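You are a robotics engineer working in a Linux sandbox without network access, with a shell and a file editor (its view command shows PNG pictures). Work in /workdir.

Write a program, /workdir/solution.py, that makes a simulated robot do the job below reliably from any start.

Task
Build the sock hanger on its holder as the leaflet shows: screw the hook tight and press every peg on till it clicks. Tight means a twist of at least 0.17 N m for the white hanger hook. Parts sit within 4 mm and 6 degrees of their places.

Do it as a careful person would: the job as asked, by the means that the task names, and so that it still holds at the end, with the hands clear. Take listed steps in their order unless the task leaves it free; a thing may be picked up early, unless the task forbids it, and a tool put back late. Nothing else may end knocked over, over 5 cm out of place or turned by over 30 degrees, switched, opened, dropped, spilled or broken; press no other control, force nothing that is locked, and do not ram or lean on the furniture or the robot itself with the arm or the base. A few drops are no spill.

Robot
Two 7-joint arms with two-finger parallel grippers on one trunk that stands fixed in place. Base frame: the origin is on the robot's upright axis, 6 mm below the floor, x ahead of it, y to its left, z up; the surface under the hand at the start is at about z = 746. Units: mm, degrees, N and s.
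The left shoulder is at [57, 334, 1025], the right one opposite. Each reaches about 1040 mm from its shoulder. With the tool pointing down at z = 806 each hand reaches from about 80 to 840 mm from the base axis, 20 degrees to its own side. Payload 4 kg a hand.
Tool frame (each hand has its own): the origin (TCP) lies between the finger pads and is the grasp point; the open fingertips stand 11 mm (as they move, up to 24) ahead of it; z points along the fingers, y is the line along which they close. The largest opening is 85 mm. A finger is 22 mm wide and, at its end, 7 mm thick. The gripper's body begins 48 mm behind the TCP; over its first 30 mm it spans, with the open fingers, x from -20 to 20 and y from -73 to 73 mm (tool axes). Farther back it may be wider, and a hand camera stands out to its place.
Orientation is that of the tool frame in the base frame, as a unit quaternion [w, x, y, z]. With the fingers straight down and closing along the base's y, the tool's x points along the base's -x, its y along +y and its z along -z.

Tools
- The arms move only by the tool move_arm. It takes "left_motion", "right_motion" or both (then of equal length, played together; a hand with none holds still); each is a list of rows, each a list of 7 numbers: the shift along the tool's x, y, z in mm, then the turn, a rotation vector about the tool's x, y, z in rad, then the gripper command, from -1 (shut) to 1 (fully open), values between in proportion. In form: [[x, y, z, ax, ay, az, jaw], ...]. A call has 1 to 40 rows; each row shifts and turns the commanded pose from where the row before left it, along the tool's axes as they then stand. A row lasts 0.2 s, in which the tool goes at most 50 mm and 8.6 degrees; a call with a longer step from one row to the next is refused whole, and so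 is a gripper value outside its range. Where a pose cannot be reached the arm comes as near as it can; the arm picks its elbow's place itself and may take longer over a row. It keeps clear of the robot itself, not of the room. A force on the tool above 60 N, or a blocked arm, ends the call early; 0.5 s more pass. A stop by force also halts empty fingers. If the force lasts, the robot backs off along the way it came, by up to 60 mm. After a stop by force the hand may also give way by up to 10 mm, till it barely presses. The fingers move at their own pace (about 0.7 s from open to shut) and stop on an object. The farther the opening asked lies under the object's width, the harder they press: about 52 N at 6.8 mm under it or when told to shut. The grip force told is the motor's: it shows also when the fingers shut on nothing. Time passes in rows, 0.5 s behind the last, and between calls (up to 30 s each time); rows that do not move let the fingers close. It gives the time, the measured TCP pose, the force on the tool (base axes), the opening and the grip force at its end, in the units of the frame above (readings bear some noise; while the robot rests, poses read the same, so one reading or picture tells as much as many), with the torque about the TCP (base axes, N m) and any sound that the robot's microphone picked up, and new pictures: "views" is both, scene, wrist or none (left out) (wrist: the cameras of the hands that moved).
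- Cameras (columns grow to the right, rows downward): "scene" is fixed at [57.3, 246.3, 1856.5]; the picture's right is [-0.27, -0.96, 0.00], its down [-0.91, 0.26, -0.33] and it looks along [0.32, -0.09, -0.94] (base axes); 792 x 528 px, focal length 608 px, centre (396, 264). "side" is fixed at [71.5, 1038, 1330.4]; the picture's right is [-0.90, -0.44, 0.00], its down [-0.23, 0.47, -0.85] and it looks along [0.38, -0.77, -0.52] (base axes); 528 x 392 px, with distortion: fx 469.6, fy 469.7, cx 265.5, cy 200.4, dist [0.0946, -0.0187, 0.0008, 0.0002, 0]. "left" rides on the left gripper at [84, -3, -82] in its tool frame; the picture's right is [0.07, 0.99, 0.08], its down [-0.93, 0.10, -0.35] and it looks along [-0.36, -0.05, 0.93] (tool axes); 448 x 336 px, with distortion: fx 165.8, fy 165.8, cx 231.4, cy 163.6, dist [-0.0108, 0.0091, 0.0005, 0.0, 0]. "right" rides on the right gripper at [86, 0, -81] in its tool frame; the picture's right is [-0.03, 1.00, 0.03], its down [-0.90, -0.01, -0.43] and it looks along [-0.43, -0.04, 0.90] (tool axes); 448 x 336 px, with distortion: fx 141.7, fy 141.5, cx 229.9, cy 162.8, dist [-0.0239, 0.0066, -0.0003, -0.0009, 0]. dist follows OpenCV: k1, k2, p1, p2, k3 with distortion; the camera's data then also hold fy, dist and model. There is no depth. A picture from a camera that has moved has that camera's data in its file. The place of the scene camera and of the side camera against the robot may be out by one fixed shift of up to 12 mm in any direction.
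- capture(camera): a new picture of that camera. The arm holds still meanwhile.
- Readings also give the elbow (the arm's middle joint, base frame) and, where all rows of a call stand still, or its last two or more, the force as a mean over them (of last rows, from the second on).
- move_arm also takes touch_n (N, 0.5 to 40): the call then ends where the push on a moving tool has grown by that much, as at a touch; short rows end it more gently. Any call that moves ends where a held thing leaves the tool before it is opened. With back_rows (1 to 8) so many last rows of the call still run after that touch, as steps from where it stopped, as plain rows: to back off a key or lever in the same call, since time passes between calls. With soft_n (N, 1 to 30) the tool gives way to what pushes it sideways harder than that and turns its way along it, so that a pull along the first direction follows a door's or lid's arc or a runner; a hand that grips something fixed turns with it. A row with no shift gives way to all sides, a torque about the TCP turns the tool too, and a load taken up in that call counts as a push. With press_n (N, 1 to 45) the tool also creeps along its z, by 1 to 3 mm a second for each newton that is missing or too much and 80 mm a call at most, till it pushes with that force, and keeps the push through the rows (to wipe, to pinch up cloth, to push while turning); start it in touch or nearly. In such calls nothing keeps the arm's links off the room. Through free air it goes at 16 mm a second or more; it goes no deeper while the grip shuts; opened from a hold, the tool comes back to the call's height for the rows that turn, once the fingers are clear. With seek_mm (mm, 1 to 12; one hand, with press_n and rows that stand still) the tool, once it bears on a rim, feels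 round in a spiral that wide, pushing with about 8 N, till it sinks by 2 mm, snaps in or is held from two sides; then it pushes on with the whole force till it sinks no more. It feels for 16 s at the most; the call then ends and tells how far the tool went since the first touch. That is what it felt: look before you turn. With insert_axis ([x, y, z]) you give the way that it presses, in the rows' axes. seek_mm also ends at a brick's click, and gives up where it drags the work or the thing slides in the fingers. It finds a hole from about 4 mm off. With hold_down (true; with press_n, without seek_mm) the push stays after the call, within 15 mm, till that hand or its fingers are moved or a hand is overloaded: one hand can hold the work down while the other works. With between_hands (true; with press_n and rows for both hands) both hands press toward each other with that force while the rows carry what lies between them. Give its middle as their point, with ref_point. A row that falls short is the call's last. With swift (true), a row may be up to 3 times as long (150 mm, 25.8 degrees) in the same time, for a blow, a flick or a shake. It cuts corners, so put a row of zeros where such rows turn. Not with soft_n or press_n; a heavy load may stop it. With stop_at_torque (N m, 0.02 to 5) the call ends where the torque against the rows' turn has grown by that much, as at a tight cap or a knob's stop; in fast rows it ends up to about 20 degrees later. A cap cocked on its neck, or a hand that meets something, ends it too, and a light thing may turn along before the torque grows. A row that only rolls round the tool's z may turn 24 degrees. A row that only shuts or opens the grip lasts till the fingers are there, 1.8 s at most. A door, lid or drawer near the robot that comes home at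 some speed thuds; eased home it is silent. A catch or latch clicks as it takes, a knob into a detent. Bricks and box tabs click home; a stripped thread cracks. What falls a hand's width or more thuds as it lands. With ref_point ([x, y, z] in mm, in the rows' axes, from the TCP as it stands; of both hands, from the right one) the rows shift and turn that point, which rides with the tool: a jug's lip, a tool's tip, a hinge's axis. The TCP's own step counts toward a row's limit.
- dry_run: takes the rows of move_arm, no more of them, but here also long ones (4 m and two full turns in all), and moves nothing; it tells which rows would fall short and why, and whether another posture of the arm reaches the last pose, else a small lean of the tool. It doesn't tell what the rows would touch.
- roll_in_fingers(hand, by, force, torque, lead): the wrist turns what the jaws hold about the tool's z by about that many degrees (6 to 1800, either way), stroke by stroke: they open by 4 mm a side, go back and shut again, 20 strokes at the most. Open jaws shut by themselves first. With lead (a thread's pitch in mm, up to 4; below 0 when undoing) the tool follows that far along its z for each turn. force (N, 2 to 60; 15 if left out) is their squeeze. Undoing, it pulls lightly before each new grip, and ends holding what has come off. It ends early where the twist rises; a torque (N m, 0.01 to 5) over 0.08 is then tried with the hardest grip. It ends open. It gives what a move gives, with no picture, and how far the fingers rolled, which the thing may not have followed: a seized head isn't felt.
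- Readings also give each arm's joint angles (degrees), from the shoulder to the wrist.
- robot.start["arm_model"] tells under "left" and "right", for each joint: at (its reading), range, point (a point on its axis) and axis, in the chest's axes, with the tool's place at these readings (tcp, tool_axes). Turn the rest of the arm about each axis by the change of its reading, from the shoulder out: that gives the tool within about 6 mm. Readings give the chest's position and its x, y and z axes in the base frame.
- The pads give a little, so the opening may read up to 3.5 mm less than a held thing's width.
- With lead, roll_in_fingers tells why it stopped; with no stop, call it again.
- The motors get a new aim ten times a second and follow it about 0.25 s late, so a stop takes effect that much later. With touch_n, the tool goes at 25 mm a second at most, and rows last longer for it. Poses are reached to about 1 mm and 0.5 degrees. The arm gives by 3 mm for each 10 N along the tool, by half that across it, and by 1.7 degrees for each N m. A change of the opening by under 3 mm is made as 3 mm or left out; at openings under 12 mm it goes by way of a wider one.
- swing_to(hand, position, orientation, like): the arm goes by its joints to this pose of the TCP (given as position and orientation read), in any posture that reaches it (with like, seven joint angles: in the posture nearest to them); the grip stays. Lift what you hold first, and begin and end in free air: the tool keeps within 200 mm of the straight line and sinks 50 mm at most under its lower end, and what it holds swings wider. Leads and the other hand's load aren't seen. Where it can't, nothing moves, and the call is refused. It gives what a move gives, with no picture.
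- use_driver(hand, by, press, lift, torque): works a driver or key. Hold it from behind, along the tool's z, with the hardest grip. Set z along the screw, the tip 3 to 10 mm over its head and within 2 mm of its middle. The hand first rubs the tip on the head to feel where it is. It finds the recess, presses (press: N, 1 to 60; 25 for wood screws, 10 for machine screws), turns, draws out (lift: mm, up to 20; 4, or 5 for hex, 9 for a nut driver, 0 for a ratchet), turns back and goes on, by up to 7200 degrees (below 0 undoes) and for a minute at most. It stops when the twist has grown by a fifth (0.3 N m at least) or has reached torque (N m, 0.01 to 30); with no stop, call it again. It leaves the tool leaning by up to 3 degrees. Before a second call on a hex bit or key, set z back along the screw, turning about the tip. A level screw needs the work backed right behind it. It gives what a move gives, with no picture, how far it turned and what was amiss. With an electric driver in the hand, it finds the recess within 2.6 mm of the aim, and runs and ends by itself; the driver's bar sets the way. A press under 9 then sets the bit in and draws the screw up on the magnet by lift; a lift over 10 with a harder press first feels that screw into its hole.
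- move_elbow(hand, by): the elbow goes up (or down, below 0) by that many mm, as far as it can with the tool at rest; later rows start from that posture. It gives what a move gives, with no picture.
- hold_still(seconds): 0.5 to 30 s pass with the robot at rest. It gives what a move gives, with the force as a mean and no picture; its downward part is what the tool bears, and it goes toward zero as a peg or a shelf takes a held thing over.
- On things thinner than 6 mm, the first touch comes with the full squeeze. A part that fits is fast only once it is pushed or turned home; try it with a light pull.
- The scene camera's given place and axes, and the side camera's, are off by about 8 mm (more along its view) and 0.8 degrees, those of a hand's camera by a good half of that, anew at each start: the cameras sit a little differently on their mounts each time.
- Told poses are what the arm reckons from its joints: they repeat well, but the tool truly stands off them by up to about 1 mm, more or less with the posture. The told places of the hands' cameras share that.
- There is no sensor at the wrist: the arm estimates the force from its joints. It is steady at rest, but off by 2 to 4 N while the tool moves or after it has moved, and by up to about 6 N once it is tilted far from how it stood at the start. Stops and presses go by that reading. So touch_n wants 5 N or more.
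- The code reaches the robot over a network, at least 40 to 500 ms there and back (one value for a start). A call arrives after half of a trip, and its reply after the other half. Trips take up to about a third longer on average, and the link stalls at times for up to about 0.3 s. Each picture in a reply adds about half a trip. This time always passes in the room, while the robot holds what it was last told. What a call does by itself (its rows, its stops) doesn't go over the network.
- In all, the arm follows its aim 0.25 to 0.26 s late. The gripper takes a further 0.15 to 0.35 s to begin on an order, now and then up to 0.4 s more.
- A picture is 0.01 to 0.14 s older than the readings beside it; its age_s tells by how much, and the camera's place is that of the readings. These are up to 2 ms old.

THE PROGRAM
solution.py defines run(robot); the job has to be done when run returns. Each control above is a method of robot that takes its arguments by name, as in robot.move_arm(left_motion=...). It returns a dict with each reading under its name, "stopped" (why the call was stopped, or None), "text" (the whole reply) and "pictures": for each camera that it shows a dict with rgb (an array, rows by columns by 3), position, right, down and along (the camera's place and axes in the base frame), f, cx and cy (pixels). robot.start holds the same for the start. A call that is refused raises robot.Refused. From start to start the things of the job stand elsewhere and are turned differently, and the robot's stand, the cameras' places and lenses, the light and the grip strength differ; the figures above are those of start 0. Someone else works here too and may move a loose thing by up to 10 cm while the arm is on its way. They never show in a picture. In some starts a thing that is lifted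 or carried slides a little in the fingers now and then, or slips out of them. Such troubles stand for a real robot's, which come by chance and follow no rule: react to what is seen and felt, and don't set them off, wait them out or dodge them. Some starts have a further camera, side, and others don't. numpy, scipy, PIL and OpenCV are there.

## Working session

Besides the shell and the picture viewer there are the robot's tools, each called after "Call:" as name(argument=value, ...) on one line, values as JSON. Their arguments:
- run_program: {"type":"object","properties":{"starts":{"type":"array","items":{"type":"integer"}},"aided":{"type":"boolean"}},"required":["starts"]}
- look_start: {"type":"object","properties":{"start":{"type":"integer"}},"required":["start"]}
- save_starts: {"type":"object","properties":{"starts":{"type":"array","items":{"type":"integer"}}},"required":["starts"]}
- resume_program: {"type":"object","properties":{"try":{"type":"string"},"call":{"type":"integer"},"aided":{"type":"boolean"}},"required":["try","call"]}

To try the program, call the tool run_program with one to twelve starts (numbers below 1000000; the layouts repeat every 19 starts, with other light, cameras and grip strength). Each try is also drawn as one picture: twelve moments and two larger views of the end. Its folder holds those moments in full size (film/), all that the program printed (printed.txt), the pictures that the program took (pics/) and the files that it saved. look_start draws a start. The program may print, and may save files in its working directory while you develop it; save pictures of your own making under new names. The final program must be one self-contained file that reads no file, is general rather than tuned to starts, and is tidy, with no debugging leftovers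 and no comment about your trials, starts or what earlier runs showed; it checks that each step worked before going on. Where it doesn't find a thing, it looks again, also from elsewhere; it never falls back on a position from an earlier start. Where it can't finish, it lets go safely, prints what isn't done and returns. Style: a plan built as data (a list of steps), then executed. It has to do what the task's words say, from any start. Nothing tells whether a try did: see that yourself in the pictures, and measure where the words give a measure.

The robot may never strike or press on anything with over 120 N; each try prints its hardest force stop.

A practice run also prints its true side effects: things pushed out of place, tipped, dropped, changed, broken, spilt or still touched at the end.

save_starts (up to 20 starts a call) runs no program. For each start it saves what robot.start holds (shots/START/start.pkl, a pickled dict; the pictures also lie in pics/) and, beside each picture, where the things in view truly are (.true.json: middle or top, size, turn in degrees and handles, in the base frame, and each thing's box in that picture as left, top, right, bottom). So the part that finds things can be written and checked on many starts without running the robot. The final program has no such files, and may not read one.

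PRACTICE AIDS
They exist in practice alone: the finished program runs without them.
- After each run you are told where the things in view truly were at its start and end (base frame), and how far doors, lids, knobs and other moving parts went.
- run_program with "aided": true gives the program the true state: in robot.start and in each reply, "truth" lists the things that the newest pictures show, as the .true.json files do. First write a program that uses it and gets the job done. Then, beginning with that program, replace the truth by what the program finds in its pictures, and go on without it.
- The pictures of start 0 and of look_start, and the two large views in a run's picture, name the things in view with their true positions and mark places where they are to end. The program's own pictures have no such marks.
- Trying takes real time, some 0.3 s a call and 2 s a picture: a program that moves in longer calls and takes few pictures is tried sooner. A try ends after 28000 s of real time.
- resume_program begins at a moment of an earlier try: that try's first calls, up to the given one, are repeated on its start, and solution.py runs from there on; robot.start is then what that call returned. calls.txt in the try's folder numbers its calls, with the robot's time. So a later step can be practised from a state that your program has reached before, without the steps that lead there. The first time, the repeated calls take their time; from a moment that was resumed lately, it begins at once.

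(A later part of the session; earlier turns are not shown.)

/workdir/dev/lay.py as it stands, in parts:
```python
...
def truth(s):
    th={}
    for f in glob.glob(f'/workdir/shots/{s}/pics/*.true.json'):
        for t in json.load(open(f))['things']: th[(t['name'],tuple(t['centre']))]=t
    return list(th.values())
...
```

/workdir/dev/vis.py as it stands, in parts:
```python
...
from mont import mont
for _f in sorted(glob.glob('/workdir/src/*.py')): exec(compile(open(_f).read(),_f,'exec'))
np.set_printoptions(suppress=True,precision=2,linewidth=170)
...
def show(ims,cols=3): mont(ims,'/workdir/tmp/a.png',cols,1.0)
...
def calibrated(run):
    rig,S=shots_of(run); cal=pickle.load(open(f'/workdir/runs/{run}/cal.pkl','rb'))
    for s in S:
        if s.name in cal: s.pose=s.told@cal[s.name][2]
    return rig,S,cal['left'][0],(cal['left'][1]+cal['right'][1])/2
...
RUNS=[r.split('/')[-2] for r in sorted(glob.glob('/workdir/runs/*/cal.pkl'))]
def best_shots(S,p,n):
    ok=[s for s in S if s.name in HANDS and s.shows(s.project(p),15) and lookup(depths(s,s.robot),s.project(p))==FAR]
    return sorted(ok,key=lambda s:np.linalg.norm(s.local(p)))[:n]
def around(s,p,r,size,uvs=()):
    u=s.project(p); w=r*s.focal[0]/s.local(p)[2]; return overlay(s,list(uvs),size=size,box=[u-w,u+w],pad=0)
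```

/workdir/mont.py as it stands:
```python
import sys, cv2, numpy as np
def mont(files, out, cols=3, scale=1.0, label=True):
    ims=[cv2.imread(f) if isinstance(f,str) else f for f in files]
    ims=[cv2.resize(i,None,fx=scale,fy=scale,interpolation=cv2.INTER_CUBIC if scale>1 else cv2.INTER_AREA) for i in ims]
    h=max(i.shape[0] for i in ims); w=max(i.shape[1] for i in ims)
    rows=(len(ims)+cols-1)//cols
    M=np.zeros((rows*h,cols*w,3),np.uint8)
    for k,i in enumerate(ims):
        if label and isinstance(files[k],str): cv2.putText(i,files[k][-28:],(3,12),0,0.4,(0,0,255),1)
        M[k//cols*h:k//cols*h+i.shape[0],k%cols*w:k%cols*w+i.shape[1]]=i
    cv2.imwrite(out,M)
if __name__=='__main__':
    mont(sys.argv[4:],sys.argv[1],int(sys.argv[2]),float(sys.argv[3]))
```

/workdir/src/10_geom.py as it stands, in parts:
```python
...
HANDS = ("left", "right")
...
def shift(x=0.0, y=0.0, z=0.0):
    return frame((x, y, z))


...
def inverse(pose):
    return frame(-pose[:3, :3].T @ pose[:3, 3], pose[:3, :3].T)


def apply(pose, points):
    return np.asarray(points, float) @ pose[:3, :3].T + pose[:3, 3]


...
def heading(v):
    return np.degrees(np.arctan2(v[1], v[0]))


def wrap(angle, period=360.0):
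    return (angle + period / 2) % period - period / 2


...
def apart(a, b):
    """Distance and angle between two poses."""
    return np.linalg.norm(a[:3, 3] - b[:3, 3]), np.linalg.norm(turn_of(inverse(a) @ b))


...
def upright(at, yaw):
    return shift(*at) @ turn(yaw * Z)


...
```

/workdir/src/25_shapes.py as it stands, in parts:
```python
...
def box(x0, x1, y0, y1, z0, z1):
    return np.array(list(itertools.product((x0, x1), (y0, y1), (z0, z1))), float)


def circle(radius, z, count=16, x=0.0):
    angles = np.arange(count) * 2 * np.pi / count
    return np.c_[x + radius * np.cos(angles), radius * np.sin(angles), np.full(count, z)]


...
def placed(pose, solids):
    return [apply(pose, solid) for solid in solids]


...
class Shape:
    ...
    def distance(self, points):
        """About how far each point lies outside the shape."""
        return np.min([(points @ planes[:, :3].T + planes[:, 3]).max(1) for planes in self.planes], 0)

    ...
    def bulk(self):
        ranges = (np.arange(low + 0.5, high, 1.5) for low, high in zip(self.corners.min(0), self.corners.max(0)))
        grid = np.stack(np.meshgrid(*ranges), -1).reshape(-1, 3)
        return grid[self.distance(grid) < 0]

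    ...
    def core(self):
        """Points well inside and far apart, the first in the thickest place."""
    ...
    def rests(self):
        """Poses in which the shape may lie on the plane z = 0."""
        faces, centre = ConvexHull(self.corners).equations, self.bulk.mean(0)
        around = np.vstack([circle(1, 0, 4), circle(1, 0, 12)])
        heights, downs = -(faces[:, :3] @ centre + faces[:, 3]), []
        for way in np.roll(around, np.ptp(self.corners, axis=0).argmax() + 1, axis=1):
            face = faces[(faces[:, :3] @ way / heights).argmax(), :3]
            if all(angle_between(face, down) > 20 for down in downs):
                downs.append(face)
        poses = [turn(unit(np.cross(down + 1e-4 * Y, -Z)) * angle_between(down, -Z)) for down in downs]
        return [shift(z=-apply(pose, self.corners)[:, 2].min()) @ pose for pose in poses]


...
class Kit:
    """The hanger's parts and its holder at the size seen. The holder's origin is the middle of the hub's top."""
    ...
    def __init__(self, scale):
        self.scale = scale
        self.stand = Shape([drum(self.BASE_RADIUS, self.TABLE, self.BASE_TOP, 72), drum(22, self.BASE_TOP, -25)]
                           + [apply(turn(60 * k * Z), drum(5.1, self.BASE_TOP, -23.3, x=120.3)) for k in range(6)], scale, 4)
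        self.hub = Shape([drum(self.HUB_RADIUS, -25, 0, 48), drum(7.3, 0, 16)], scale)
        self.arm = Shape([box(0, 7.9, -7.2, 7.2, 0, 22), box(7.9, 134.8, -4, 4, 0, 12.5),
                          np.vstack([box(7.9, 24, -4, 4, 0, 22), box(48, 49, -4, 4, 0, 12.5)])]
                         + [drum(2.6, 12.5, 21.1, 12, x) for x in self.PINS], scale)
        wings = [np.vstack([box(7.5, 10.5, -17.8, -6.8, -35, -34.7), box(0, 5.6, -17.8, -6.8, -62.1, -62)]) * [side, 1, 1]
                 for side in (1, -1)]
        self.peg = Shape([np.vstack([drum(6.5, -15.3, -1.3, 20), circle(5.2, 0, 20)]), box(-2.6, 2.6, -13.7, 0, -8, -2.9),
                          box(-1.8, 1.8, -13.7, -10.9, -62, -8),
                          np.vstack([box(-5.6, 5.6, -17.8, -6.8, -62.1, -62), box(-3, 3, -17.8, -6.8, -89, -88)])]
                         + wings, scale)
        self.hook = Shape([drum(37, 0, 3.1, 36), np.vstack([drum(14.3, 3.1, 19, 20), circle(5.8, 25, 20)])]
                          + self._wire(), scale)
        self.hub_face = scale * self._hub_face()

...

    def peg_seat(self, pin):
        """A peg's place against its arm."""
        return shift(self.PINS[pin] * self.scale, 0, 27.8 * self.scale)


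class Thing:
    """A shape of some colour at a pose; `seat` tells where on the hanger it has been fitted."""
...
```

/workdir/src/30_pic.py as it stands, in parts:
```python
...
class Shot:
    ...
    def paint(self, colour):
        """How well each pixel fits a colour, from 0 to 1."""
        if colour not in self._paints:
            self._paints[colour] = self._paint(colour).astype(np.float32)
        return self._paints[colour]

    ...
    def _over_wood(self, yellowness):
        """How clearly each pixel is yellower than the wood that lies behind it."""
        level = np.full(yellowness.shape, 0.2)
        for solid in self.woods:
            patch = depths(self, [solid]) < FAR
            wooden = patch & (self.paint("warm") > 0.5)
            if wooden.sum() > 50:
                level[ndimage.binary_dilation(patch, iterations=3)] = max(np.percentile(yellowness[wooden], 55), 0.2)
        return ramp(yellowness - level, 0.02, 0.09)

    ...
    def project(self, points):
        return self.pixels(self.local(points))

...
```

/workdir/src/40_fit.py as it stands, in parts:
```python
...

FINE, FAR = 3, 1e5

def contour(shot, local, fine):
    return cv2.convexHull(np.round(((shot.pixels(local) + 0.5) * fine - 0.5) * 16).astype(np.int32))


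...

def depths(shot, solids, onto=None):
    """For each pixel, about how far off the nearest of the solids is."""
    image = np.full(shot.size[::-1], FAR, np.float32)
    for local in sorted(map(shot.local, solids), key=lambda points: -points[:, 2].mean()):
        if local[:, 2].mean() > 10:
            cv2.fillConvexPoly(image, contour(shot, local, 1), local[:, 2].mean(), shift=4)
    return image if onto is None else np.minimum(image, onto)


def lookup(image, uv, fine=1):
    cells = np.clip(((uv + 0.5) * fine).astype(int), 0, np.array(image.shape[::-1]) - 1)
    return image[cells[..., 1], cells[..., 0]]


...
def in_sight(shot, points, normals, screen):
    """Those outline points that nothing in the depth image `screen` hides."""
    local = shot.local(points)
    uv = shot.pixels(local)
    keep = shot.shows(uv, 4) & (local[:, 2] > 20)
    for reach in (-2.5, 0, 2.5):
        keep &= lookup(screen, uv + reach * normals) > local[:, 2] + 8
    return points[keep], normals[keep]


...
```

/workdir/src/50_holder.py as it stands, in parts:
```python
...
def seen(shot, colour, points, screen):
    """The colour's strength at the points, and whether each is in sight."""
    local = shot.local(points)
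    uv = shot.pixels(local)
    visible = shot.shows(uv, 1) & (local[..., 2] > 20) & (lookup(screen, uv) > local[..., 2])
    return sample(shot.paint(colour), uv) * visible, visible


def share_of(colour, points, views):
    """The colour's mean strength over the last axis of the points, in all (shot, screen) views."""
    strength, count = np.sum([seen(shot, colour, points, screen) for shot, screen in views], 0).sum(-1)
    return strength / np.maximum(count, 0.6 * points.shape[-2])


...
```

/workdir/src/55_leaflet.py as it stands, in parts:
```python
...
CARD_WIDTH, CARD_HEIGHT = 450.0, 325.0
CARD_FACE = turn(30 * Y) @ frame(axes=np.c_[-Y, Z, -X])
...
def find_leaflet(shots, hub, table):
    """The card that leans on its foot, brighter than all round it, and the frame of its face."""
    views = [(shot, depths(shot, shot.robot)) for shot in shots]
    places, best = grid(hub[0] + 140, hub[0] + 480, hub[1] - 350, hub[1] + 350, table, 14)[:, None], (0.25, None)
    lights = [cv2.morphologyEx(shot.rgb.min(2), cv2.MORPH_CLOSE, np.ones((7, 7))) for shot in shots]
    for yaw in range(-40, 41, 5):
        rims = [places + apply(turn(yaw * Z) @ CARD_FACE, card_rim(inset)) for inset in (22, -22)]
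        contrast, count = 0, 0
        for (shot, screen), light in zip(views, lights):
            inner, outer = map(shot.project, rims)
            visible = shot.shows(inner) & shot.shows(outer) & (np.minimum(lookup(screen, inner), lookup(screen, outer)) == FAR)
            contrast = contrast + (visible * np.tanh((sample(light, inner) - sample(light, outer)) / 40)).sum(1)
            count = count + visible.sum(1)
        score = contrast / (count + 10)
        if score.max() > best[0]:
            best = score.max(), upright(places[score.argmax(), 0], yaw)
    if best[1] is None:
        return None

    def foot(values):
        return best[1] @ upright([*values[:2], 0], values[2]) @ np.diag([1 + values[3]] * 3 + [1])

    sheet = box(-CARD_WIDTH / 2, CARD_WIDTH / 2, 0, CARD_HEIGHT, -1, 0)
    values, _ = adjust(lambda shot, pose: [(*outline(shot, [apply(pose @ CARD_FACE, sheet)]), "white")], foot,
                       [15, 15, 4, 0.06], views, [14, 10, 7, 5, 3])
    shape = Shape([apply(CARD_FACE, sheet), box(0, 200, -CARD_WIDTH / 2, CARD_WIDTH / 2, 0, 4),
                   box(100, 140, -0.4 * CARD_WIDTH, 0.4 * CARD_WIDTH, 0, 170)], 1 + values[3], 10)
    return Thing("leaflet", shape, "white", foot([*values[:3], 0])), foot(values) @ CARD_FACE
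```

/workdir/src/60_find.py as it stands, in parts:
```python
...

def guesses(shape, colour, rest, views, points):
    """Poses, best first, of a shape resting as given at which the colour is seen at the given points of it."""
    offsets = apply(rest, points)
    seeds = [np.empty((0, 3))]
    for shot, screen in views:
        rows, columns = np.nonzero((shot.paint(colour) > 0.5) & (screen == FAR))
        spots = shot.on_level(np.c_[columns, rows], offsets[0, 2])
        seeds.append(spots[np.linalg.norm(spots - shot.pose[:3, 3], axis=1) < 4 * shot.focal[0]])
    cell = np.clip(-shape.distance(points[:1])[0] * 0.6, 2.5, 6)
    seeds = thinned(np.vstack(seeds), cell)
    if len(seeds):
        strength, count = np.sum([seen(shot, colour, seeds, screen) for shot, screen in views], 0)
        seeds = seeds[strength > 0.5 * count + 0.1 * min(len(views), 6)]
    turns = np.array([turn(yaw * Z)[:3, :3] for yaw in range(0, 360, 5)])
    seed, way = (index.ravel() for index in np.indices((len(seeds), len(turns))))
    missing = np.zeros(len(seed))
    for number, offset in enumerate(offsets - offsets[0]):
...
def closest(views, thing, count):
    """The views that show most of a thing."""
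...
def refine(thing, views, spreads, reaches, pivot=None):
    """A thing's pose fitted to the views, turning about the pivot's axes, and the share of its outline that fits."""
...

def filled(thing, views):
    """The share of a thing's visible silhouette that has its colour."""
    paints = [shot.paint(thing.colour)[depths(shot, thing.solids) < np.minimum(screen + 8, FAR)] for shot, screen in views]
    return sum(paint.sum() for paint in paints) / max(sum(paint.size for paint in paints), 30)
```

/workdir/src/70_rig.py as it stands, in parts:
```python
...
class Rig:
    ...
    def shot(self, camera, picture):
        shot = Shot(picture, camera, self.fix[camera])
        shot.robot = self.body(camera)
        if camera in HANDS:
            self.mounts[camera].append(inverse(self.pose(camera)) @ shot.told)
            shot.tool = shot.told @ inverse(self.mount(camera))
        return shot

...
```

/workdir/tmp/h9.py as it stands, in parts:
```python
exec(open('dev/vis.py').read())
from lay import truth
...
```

View /workdir/tmp/a.png

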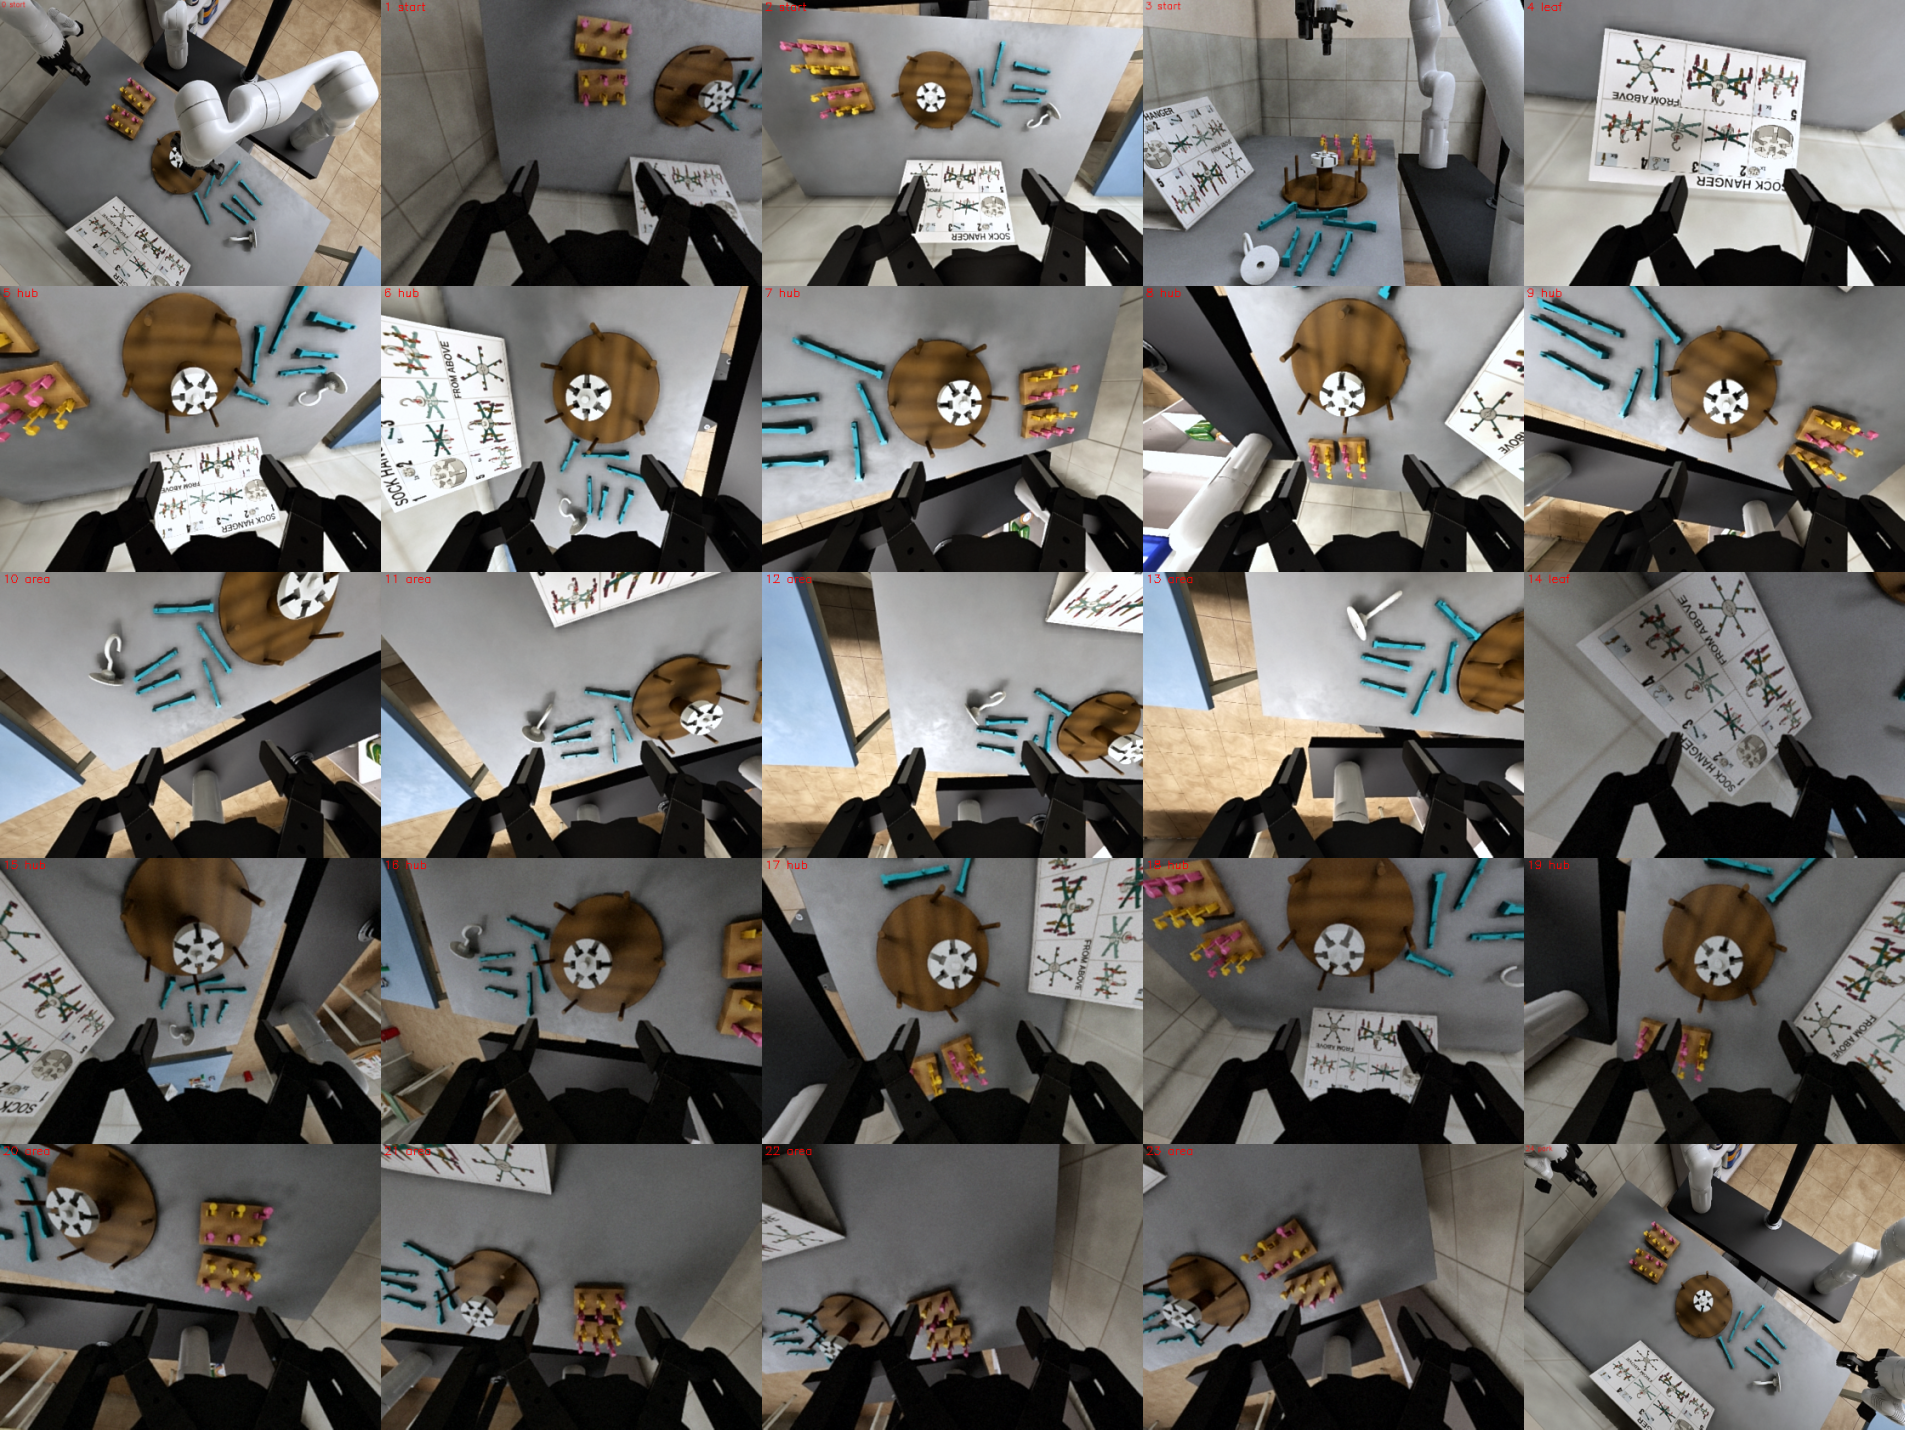

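```bash
cd /workdir && python - <<'E'
import re
def sub(f,a,b,n=1):
    s=open(f).read(); assert a in s,(f,a); open(f,'w').write(s.replace(a,b) if n==0 else s.replace(a,b,n))
f='src/40_fit.py'
s=open(f).read()
i=s.index('def depths'); j=s.index('def lookup')
s=s[:i]+'''def heights(shot, solids):
    """A screen: for each pixel the top of the highest solid there, which may hide all that is lower; else zero."""
    image = np.zeros(shot.size[::-1], np.float32)
    for solid in sorted(solids, key=lambda points: points[:, 2].max()):
        local = shot.local(solid)
        if local[:, 2].mean() > 10:
            cv2.fillConvexPoly(image, contour(shot, local, 1), solid[:, 2].max(), shift=4)
    return image


'''+s[j:]
open(f,'w').write(s)
sub(f,'FINE, FAR = 3, 1e5','FINE = 3')
sub(f,'nothing in the depth image `screen` hides','nothing in the screen hides')
sub(f,'> local[:, 2] + 8','< points[:, 2] + 1')
f='src/30_pic.py'; sub(f,'depths(self, [solid]) < FAR','heights(self, [solid]) > 0')
f='src/50_holder.py'; sub(f,'(lookup(screen, uv) > local[..., 2])','(lookup(screen, uv) < points[..., 2] + 1)'); sub(f,'depths(','heights(',0)
f='src/55_leaflet.py'; sub(f,'depths(','heights(',0); sub(f,'(np.minimum(lookup(screen, inner), lookup(screen, outer)) == FAR)','(lookup(screen, inner) + lookup(screen, outer) == 0)')
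sub(f,'''    shape = Shape([apply(CARD_FACE, sheet), box(0, 200, -CARD_WIDTH / 2, CARD_WIDTH / 2, 0, 4),
                   box(100, 140, -0.4 * CARD_WIDTH, 0.4 * CARD_WIDTH, 0, 170)], 1 + values[3], 10)''','''    strips = [apply(CARD_FACE, (sheet + k * CARD_HEIGHT * Y) / [1, 8, 1]) for k in range(8)]
    shape = Shape(strips + [box(0, 200, -CARD_WIDTH / 2, CARD_WIDTH / 2, 0, 4)], 1 + values[3], 10)''')
f='src/60_find.py'; sub(f,'(screen == FAR)','(screen < offsets[0, 2])')
s=open(f).read(); i=s.index('def filled')
s=s[:i]+'''def filled(thing, views):
    """The share of a thing's visible bulk that shows its colour."""
    strength, count = np.sum([seen(shot, thing.colour, apply(thing.pose, thing.shape.bulk), screen) for shot, screen in views], 0).sum(-1)
    return strength / max(count, 0.1 * len(thing.shape.bulk))
'''
open(f,'w').write(s)
sub('dev/vis.py','lookup(depths(s,s.robot),s.project(p))==FAR','lookup(heights(s,s.robot),s.project(p))==0')
f='src/25_shapes.py'
sub(f,'around = np.vstack([circle(1, 0, 4), circle(1, 0, 12)])','around = np.vstack([circle(1, 0, 4), -Z, circle(1, 0, 12)])')
sub(f,'heights, downs = ','depths, downs = '); sub(f,'@ way / heights','@ way / depths')
sub(f,'        self.hub_face = scale','        self.rack = Shape([box(-73.3, 73.3, -47, 47, 0, 23)], scale, 5)\n        self.hub_face = scale')
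sub(f,'''    def peg_seat(''','''    def rack_places(self):
        """For each hole of a rack, the two ways in which a peg may stand there."""
        return [[upright(self.scale * np.array([x, y, 92.5]), yaw) @ shift(y=12.3 * self.scale) for yaw in (0, 180)]
                for x in (-53, 0, 53) for y in (-26.5, 26.5)]

    def peg_seat(''')
E
cat >> dev/vis.py <<'E'
def sub(f,a,b,n=1):
    s=open(f).read(); assert a in s,(f,a); open(f,'w').write(s.replace(a,b) if n==0 else s.replace(a,b,n))
E
cat > dev/ed.py <<'E'
def sub(f,a,b,n=1):
    f='/workdir/src/'+f+'.py' if '/' not in f else f
    s=open(f).read(); assert a in s,(f,a); open(f,'w').write(s.replace(a,b) if n==0 else s.replace(a,b,n))
def block(f,a,b,new):
    f='/workdir/src/'+f+'.py' if '/' not in f else f
    s=open(f).read(); i=s.index(a); j=s.index(b,i+1) if b else len(s); open(f,'w').write(s[:i]+new+s[j:])
E
python - <<'E'
exec(open('/workdir/dev/vis.py').read())
k=Kit(1.0)
for n in ('arm','peg','hook','rack'):
    s=getattr(k,n); t=time.time(); print(n,len(s.bulk),len(s.skin),[np.round(r[2,:3],2).tolist() for r in s.rests],round(time.time()-t,2)); print(s.core[:6].round().tolist())
E
```

```text
arm 5760 744 [[-0.03, -1.0, 0.0], [-0.01, -0.0, -1.0], [-0.03, 1.0, 0.0], [0.0, 0.0, 1.0], [1.0, -0.0, 0.0]] 0.03
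[[4.0, -4.0, 4.0], [134.0, 2.0, 11.0], [70.0, -2.0, 2.0], [36.0, 2.0, 16.0], [102.0, -2.0, 2.0], [16.0, 2.0, 20.0]]
peg 2448 549 [[-0.99, -0.0, 0.14], [0.0, -0.98, 0.18], [0.99, -0.0, 0.14], [0.0, 1.0, 0.0], [0.0, 0.0, 1.0], [-0.79, -0.6, 0.11], [0.79, -0.6, 0.11]] 0.03
[[0.0, 1.0, -9.0], [-1.0, -16.0, -87.0], [6.0, -16.0, -46.0], [-4.0, -8.0, -66.0], [-8.0, -8.0, -36.0], [-6.0, -8.0, -51.0]]
hook 9915 1714 [[-0.99, 0.09, -0.08], [0.05, -0.95, -0.3], [0.99, 0.09, -0.08], [0.05, 0.95, -0.3], [0.0, 0.0, 1.0], [-0.81, -0.57, -0.14], [-0.33, -0.91, -0.27], [0.41, -0.88, -0.25], [0.81, -0.57, -0.14], [0.81, 0.57, -0.14], [0.41, 0.88, -0.25], [-0.33, 0.91, -0.27], [-0.81, 0.57, -0.14]] 0.45
[[-0.0, -2.0, 14.0], [6.0, -0.0, 107.0], [-20.0, 1.0, 62.0], [26.0, 1.0, 78.0], [-22.0, 1.0, 96.0], [1.0, 1.0, 42.0]]
rack 92610 1559 [[0.0, -1.0, 0.0], [0.0, -0.0, -1.0], [0.0, 1.0, 0.0], [0.0, 0.0, 1.0], [1.0, -0.0, 0.0]] 0.01
[[-62.0, -36.0, 11.0], [70.0, 44.0, 20.0], [34.0, -44.0, 4.0], [-20.0, 44.0, 4.0], [-11.0, -10.0, 20.0], [-70.0, 21.0, 20.0]]
```

```bash
cd /workdir && python - <<'E'
import sys; sys.path.insert(0,'dev')
from ed import *
sub('25_shapes','np.arange(low + 0.5, high, 1.5)','np.arange(low + 0.5, high, self.grain / 2)')
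block('60_find','def filled',None,'''def filled(thing, views):
    """The share of a thing's visible bulk that shows its colour."""
    bulk = thing.shape.bulk
    return share_of(thing.colour, apply(thing.pose, bulk[::len(bulk) // 400 | 1]), views) if views else 0.0


def rating(thing, views, spreads, reaches):
    """Fit a supposed thing to the views, and tell from 0 to 1 how surely it is there."""
    views, length = closest(views, thing, 4), thing.pose[:3, np.ptp(thing.shape.corners, axis=0).argmax()]
    thing.pose, share = refine(thing, views, spreads, reaches, upright(thing.middle, heading(length)))
    return np.sqrt(share * filled(thing, views))
''')
E
cat > src/65_bench.py <<'E'


# ---------------------------------------------------------------- what stands on the table

LYING = [4, 4, 0.5, 2, 0.5, 5]
SURE = 0.55


class Bench:
    """The things known to be on the table, and ways to find more."""

    def __init__(self, holder, scale, leaflet):
        self.kit = Kit(scale)
        self.table = holder[2, 3] + scale * Kit.TABLE
        self.stand, self.hub = Thing("holder", self.kit.stand, "wood", holder), Thing("hub", self.kit.hub, "white", holder)
        self.things = [self.stand, self.hub, leaflet]

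    def named(self, name):
        return [thing for thing in self.things if thing.name == name]

    def views(self, shots, *without):
        """Each picture with a screen of the robot and the known things."""
        solids = [solid for thing in self.things if thing not in without for solid in thing.solids]
        for shot in shots:
            shot.woods = [thing.solids[0] for thing in self.named("rack") + [self.stand]]
        return [(shot, heights(shot, shot.robot + solids)) for shot in shots]

    def search(self, name, colour, shots, count, rests=slice(None), level=None):
        """Up to `count` things of a kind that lie loose where nothing is known yet."""
        shape, views, rated, found = getattr(self.kit, name), self.views(shots), [], []
        for rest in [np.eye(4)] + shape.rests[rests]:
            for score, pose in guesses(shape, colour, shift(z=level or self.table) @ rest, views)[:4 + 3 * count]:
                thing = Thing(name, shape, colour, pose)
                rated.append((rating(thing, views, LYING, [5, 3, 2, 1.5]), thing))
        for sureness, thing in sorted(rated, key=lambda pair: -pair[0]):
            if sureness > SURE and not any(thing.overlaps(other) for other in self.things + found):
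                found.append(thing); thing.q = sureness
        self.rated = rated
        return found[:count]

    def pegs_in(self, rack, shots):
        """The pegs that stand in a rack's holes."""
        pegs, places = [], [[rack.pose @ way for way in ways] for ways in self.kit.rack_places()]
        for ways in places:
            others = [solid for other in places if other is not ways for solid in placed(other[0], self.kit.peg.solids[2:])]
            views = [(shot, np.maximum(screen, heights(shot, others))) for shot, screen in self.views(shots)]
            tried = [Thing("peg", self.kit.peg, colour, pose) for colour in ("yellow", "pink") for pose in ways]
            ratings = [rating(peg, views, [1.5, 1.5, 1, 1, 1, 2], [2.5, 1.5, 1.5]) for peg in tried]
            if max(ratings) > 0.4:
                pegs.append(tried[np.argmax(ratings)]); pegs[-1].q = ratings
        return pegs
E
python - <<'E'
import sys; sys.path.insert(0,'/workdir/dev')
from ed import *
sub('60_find','def guesses(shape, colour, rest, views, points):','def guesses(shape, colour, rest, views):')
sub('60_find','at which the colour is seen at the given points of it','at which its colour is seen')
sub('60_find','apply(rest, points)','apply(rest, shape.core)'); sub('60_find','shape.distance(points[:1])','shape.distance(shape.core[:1])')
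open('/workdir/src/25_shapes.py','a').write('''
    def overlaps(self, other):
        return any(a.shape.distance(apply(inverse(a.pose) @ b.pose, b.shape.skin)).min() < -2.5 for a, b in ((self, other), (other, self)))
''')
E
cat > tmp/i1.py <<'E'
exec(open('dev/vis.py').read())
from lay import truth
def bench_of(run):
    rig,S,hub,sc=calibrated(run); st=[s for s in S if s.tag=='start']
    card,face=find_leaflet(st,hub[:3,3],hub[2,3]+sc*Kit.TABLE)
    return rig,[s for s in S if s.name in HANDS],Bench(hub,sc,card),face
def err(th,T):
    c=[t for t in T if th.name in t['name'] and (th.name!='peg' or th.colour in t['name'])]; t=min(c,key=lambda t:np.linalg.norm(t['centre']-th.middle)); d=th.middle-t['centre']
    return f"{d[0]:.0f},{d[1]:.0f},{wrap(heading(th.pose[:3,0])-t['yaw']):.0f}" if np.linalg.norm(d[:2])<20 else '?'
if __name__=='__main__':
  for run in RUNS[int(sys.argv[1])::2]:
    rig,H,b,face=bench_of(run); T=truth(int(run.split('start')[1])%19); print(run)
    for name,col,n,rests in [('rack','warm',2,slice(0)),('arm','teal',6,slice(3)),('hook','plastic',1,slice(4))]:
        t=time.time(); F=b.search(name,col,H,n,rests); b.things+=F
        print(' ',name,f'{time.time()-t:.0f}s',[f'{f.q:.2f}/{max([q for q,g in b.rated if apart(g.pose,f.pose)[1]>20 and g.overlaps(f)]+[0]):.2f} '+(err(f,T) if name!='rack' else '') for f in F],np.round(F[0].pose[2,:3],2) if name=='hook' and F else '')
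        if name=='rack':
            for r in F:
                t=time.time(); P=b.pegs_in(r,H); b.things+=P; print('   ',f'{time.time()-t:.0f}s',[f'{p.colour[0]}{max(p.q):.2f}/{sorted(p.q)[-2]:.2f} '+err(p,T) for p in P])
    pickle.dump([(t.name,t.colour,t.pose) for t in b.things[3:]],open(f'runs/{run}/found.pkl','wb'))
E
export OMP_NUM_THREADS=1 OPENBLAS_NUM_THREADS=1; (python tmp/i1.py 0 > tmp/o0 2>&1 & python tmp/i1.py 1 > tmp/o1 2>&1; wait); cat tmp/o0 tmp/o1 | tr -d "'"
```

```text
012_start0
  rack 2s [0.86/0.55 , 0.85/0.00 ] 
    2s [p0.92/0.73 0,-0,-0, y0.84/0.62 2,-1,0, p0.82/0.54 1,-1,1, y0.89/0.63 1,-1,0, p0.85/0.53 ?, p0.91/0.59 ?]
    2s [y0.81/0.52 0,1,-0, y0.87/0.55 1,1,1, y0.84/0.47 0,1,0, p0.88/0.55 1,0,0, p0.87/0.42 ?, y0.85/0.57 0,0,0]
  arm 5s [0.95/0.76 1,-0,-0, 0.93/0.86 1,-1,-0, 0.91/0.71 1,-1,-0, 0.85/0.70 0,-0,-0, 0.73/0.67 1,-1,-0, 0.63/0.00 0,0,-0] 
  hook 8s [0.64/0.62 ?] [-0.99  0.08 -0.08]
013_start1
  rack 2s [0.85/0.38 , 0.85/0.38 ] 
    2s [p0.92/0.58 1,-1,-0, p0.87/0.56 1,-0,-0, y0.79/0.51 ?, p0.82/0.45 0,-0,-1, y0.79/0.44 1,-0,-1, p0.84/0.45 1,-1,-0]
    1s []
  arm 3s [0.98/0.79 1,-1,-0, 0.96/0.77 0,-1,-1, 0.95/0.78 1,-0,0, 0.80/0.63 1,-0,-0, 0.69/0.00 2,-0,-1] 
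  hook 6s [0.98/0.93 0,-1,171] [-1.    0.01 -0.07]
014_start12
  rack 2s [0.88/0.31 , 0.80/0.47 ] 
    2s [y0.83/0.50 ?, p0.64/0.33 -0,-0,-0, y0.81/0.49 0,-0,-1, p0.57/0.28 -0,0,0, p0.62/0.25 0,0,0, y0.80/0.45 1,-1,-2]
    2s [p0.72/0.38 -0,-1,0, y0.82/0.48 ?, p0.52/0.22 0,-1,1, p0.64/0.31 -0,-1,1, y0.81/0.49 -0,-1,-0, y0.86/0.52 ?]
  arm 4s [0.90/0.76 1,-1,0, 0.90/0.74 0,-1,0, 0.86/0.82 1,0,0, 0.85/0.78 1,1,-0, 0.85/0.78 0,-0,0] 
  hook 9s [0.95/0.91 0,-1,174] [-1.    0.01 -0.08]
014_start2
  rack 2s [0.87/0.56 , 0.82/0.57 ] 
    2s [y0.79/0.38 0,1,-1, y0.81/0.42 0,1,-1, p0.92/0.52 ?, p0.85/0.49 ?, y0.78/0.37 0,0,-1, p0.94/0.55 0,1,0]
    1s []
  arm 4s [0.97/0.76 0,0,-0, 0.91/0.80 -0,0,0, 0.85/0.75 -0,0,0, 0.79/0.71 0,0,1, 0.68/0.65 0,0,180, 0.60/0.00 0,-0,-1] 
  hook 8s [0.64/0.64 ?] [ 0.99 -0.09 -0.08]
014_start9
  rack 2s [0.89/0.51 , 0.88/0.51 ] 
    2s [p0.83/0.58 -1,1,0, y0.82/0.55 ?, y0.85/0.59 -1,1,0, y0.85/0.53 ?, y0.83/0.56 -1,2,1, y0.88/0.60 ?]
    1s [y0.42/0.00 -11,10,-180]
  arm 3s [0.91/0.76 -2,2,1, 0.86/0.75 0,1,0] 
  hook 13s [] 
012_start13
  rack 2s [] 
  arm 4s [0.93/0.73 0,-1,0, 0.90/0.76 -0,0,-0, 0.85/0.81 0,-0,-0, 0.84/0.74 0,-1,-0, 0.82/0.76 -1,-0,-0, 0.77/0.72 -2,-1,-180] 
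  hook 6s [0.92/0.00 -2,1,171] [-1.    0.01 -0.08]
014_start11
  rack 2s [0.82/0.41 , 0.80/0.41 ] 
    2s [p0.68/0.32 -1,-0,1, y0.72/0.41 ?, y0.79/0.48 ?, y0.69/0.38 -0,-1,0, p0.90/0.53 0,-1,0, p0.84/0.48 -1,-1,-0]
    2s [y0.83/0.53 -0,-1,0, y0.76/0.48 ?, y0.87/0.53 -0,-1,0, p0.79/0.41 0,-1,-1, p0.84/0.49 -1,-1,-0, p0.81/0.47 -0,-1,-1]
  arm 5s [0.94/0.77 -1,0,-0, 0.92/0.78 -0,-1,0, 0.91/0.79 -1,0,0, 0.72/0.72 -1,-0,-0, 0.71/0.00 -1,-1,179, 0.68/0.59 -1,-0,-1] 
  hook 8s [0.95/0.90 -1,-0,179] [-0. -0.  1.]
014_start15
  rack 1s [0.87/0.22 , 0.87/0.22 ] 
    2s [y0.90/0.58 0,1,-0, p0.87/0.55 ?, p0.81/0.55 ?, p0.81/0.53 0,0,-0, p0.83/0.59 -0,1,0, y0.69/0.42 0,-0,-0]
    1s []
  arm 4s [0.95/0.76 0,0,-0, 0.90/0.78 0,-0,-0, 0.84/0.72 1,-0,-0, 0.71/0.00 0,0,0] 
  hook 12s [0.97/0.00 0,1,-178] [-1.   -0.   -0.08]
014_start5
  rack 2s [0.79/0.52 , 0.79/0.52 ] 
    2s [p0.84/0.49 ?, y0.68/0.40 -1,-0,1, y0.61/0.34 -1,-0,0, p0.78/0.43 -1,-0,0, y0.75/0.45 -1,1,-0, p0.87/0.60 0,1,-0]
    1s []
  arm 3s [0.84/0.79 -1,1,1, 0.78/0.68 -1,1,-0, 0.77/0.56 -0,0,-0, 0.70/0.00 -3,1,180, 0.65/0.00 -3,-5,179, 0.61/0.58 0,0,0] 
  hook 11s [0.56/0.54 ?] [ 0.05  0.95 -0.3 ]
```

```bash
cd /workdir && cat > tmp/i2.py <<'E'
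__name__='x'; exec(open('tmp/i1.py').read())
ims=[]
for run in ['012_start0','014_start2','014_start9','014_start5','012_start13']:
    rig,H,b,face=bench_of(run); T=truth(int(run.split('start')[1])%19)
    key,col=('hook','plastic') if run!='012_start13' else ('peg','warm')
    p=np.array([t for t in T if key in t['name']][0]['centre'])
    for s in best_shots(H,p,4):
        ims.append(around(s,p,110,200)); pa=s.paint(col); te=s.paint('teal'); s.rgb=np.dstack([pa,np.maximum(pa,te),pa])*255; ims.append(around(s,p,110,200))
show(ims,8)
E
python tmp/i2.py
```

```text
(no output)
```

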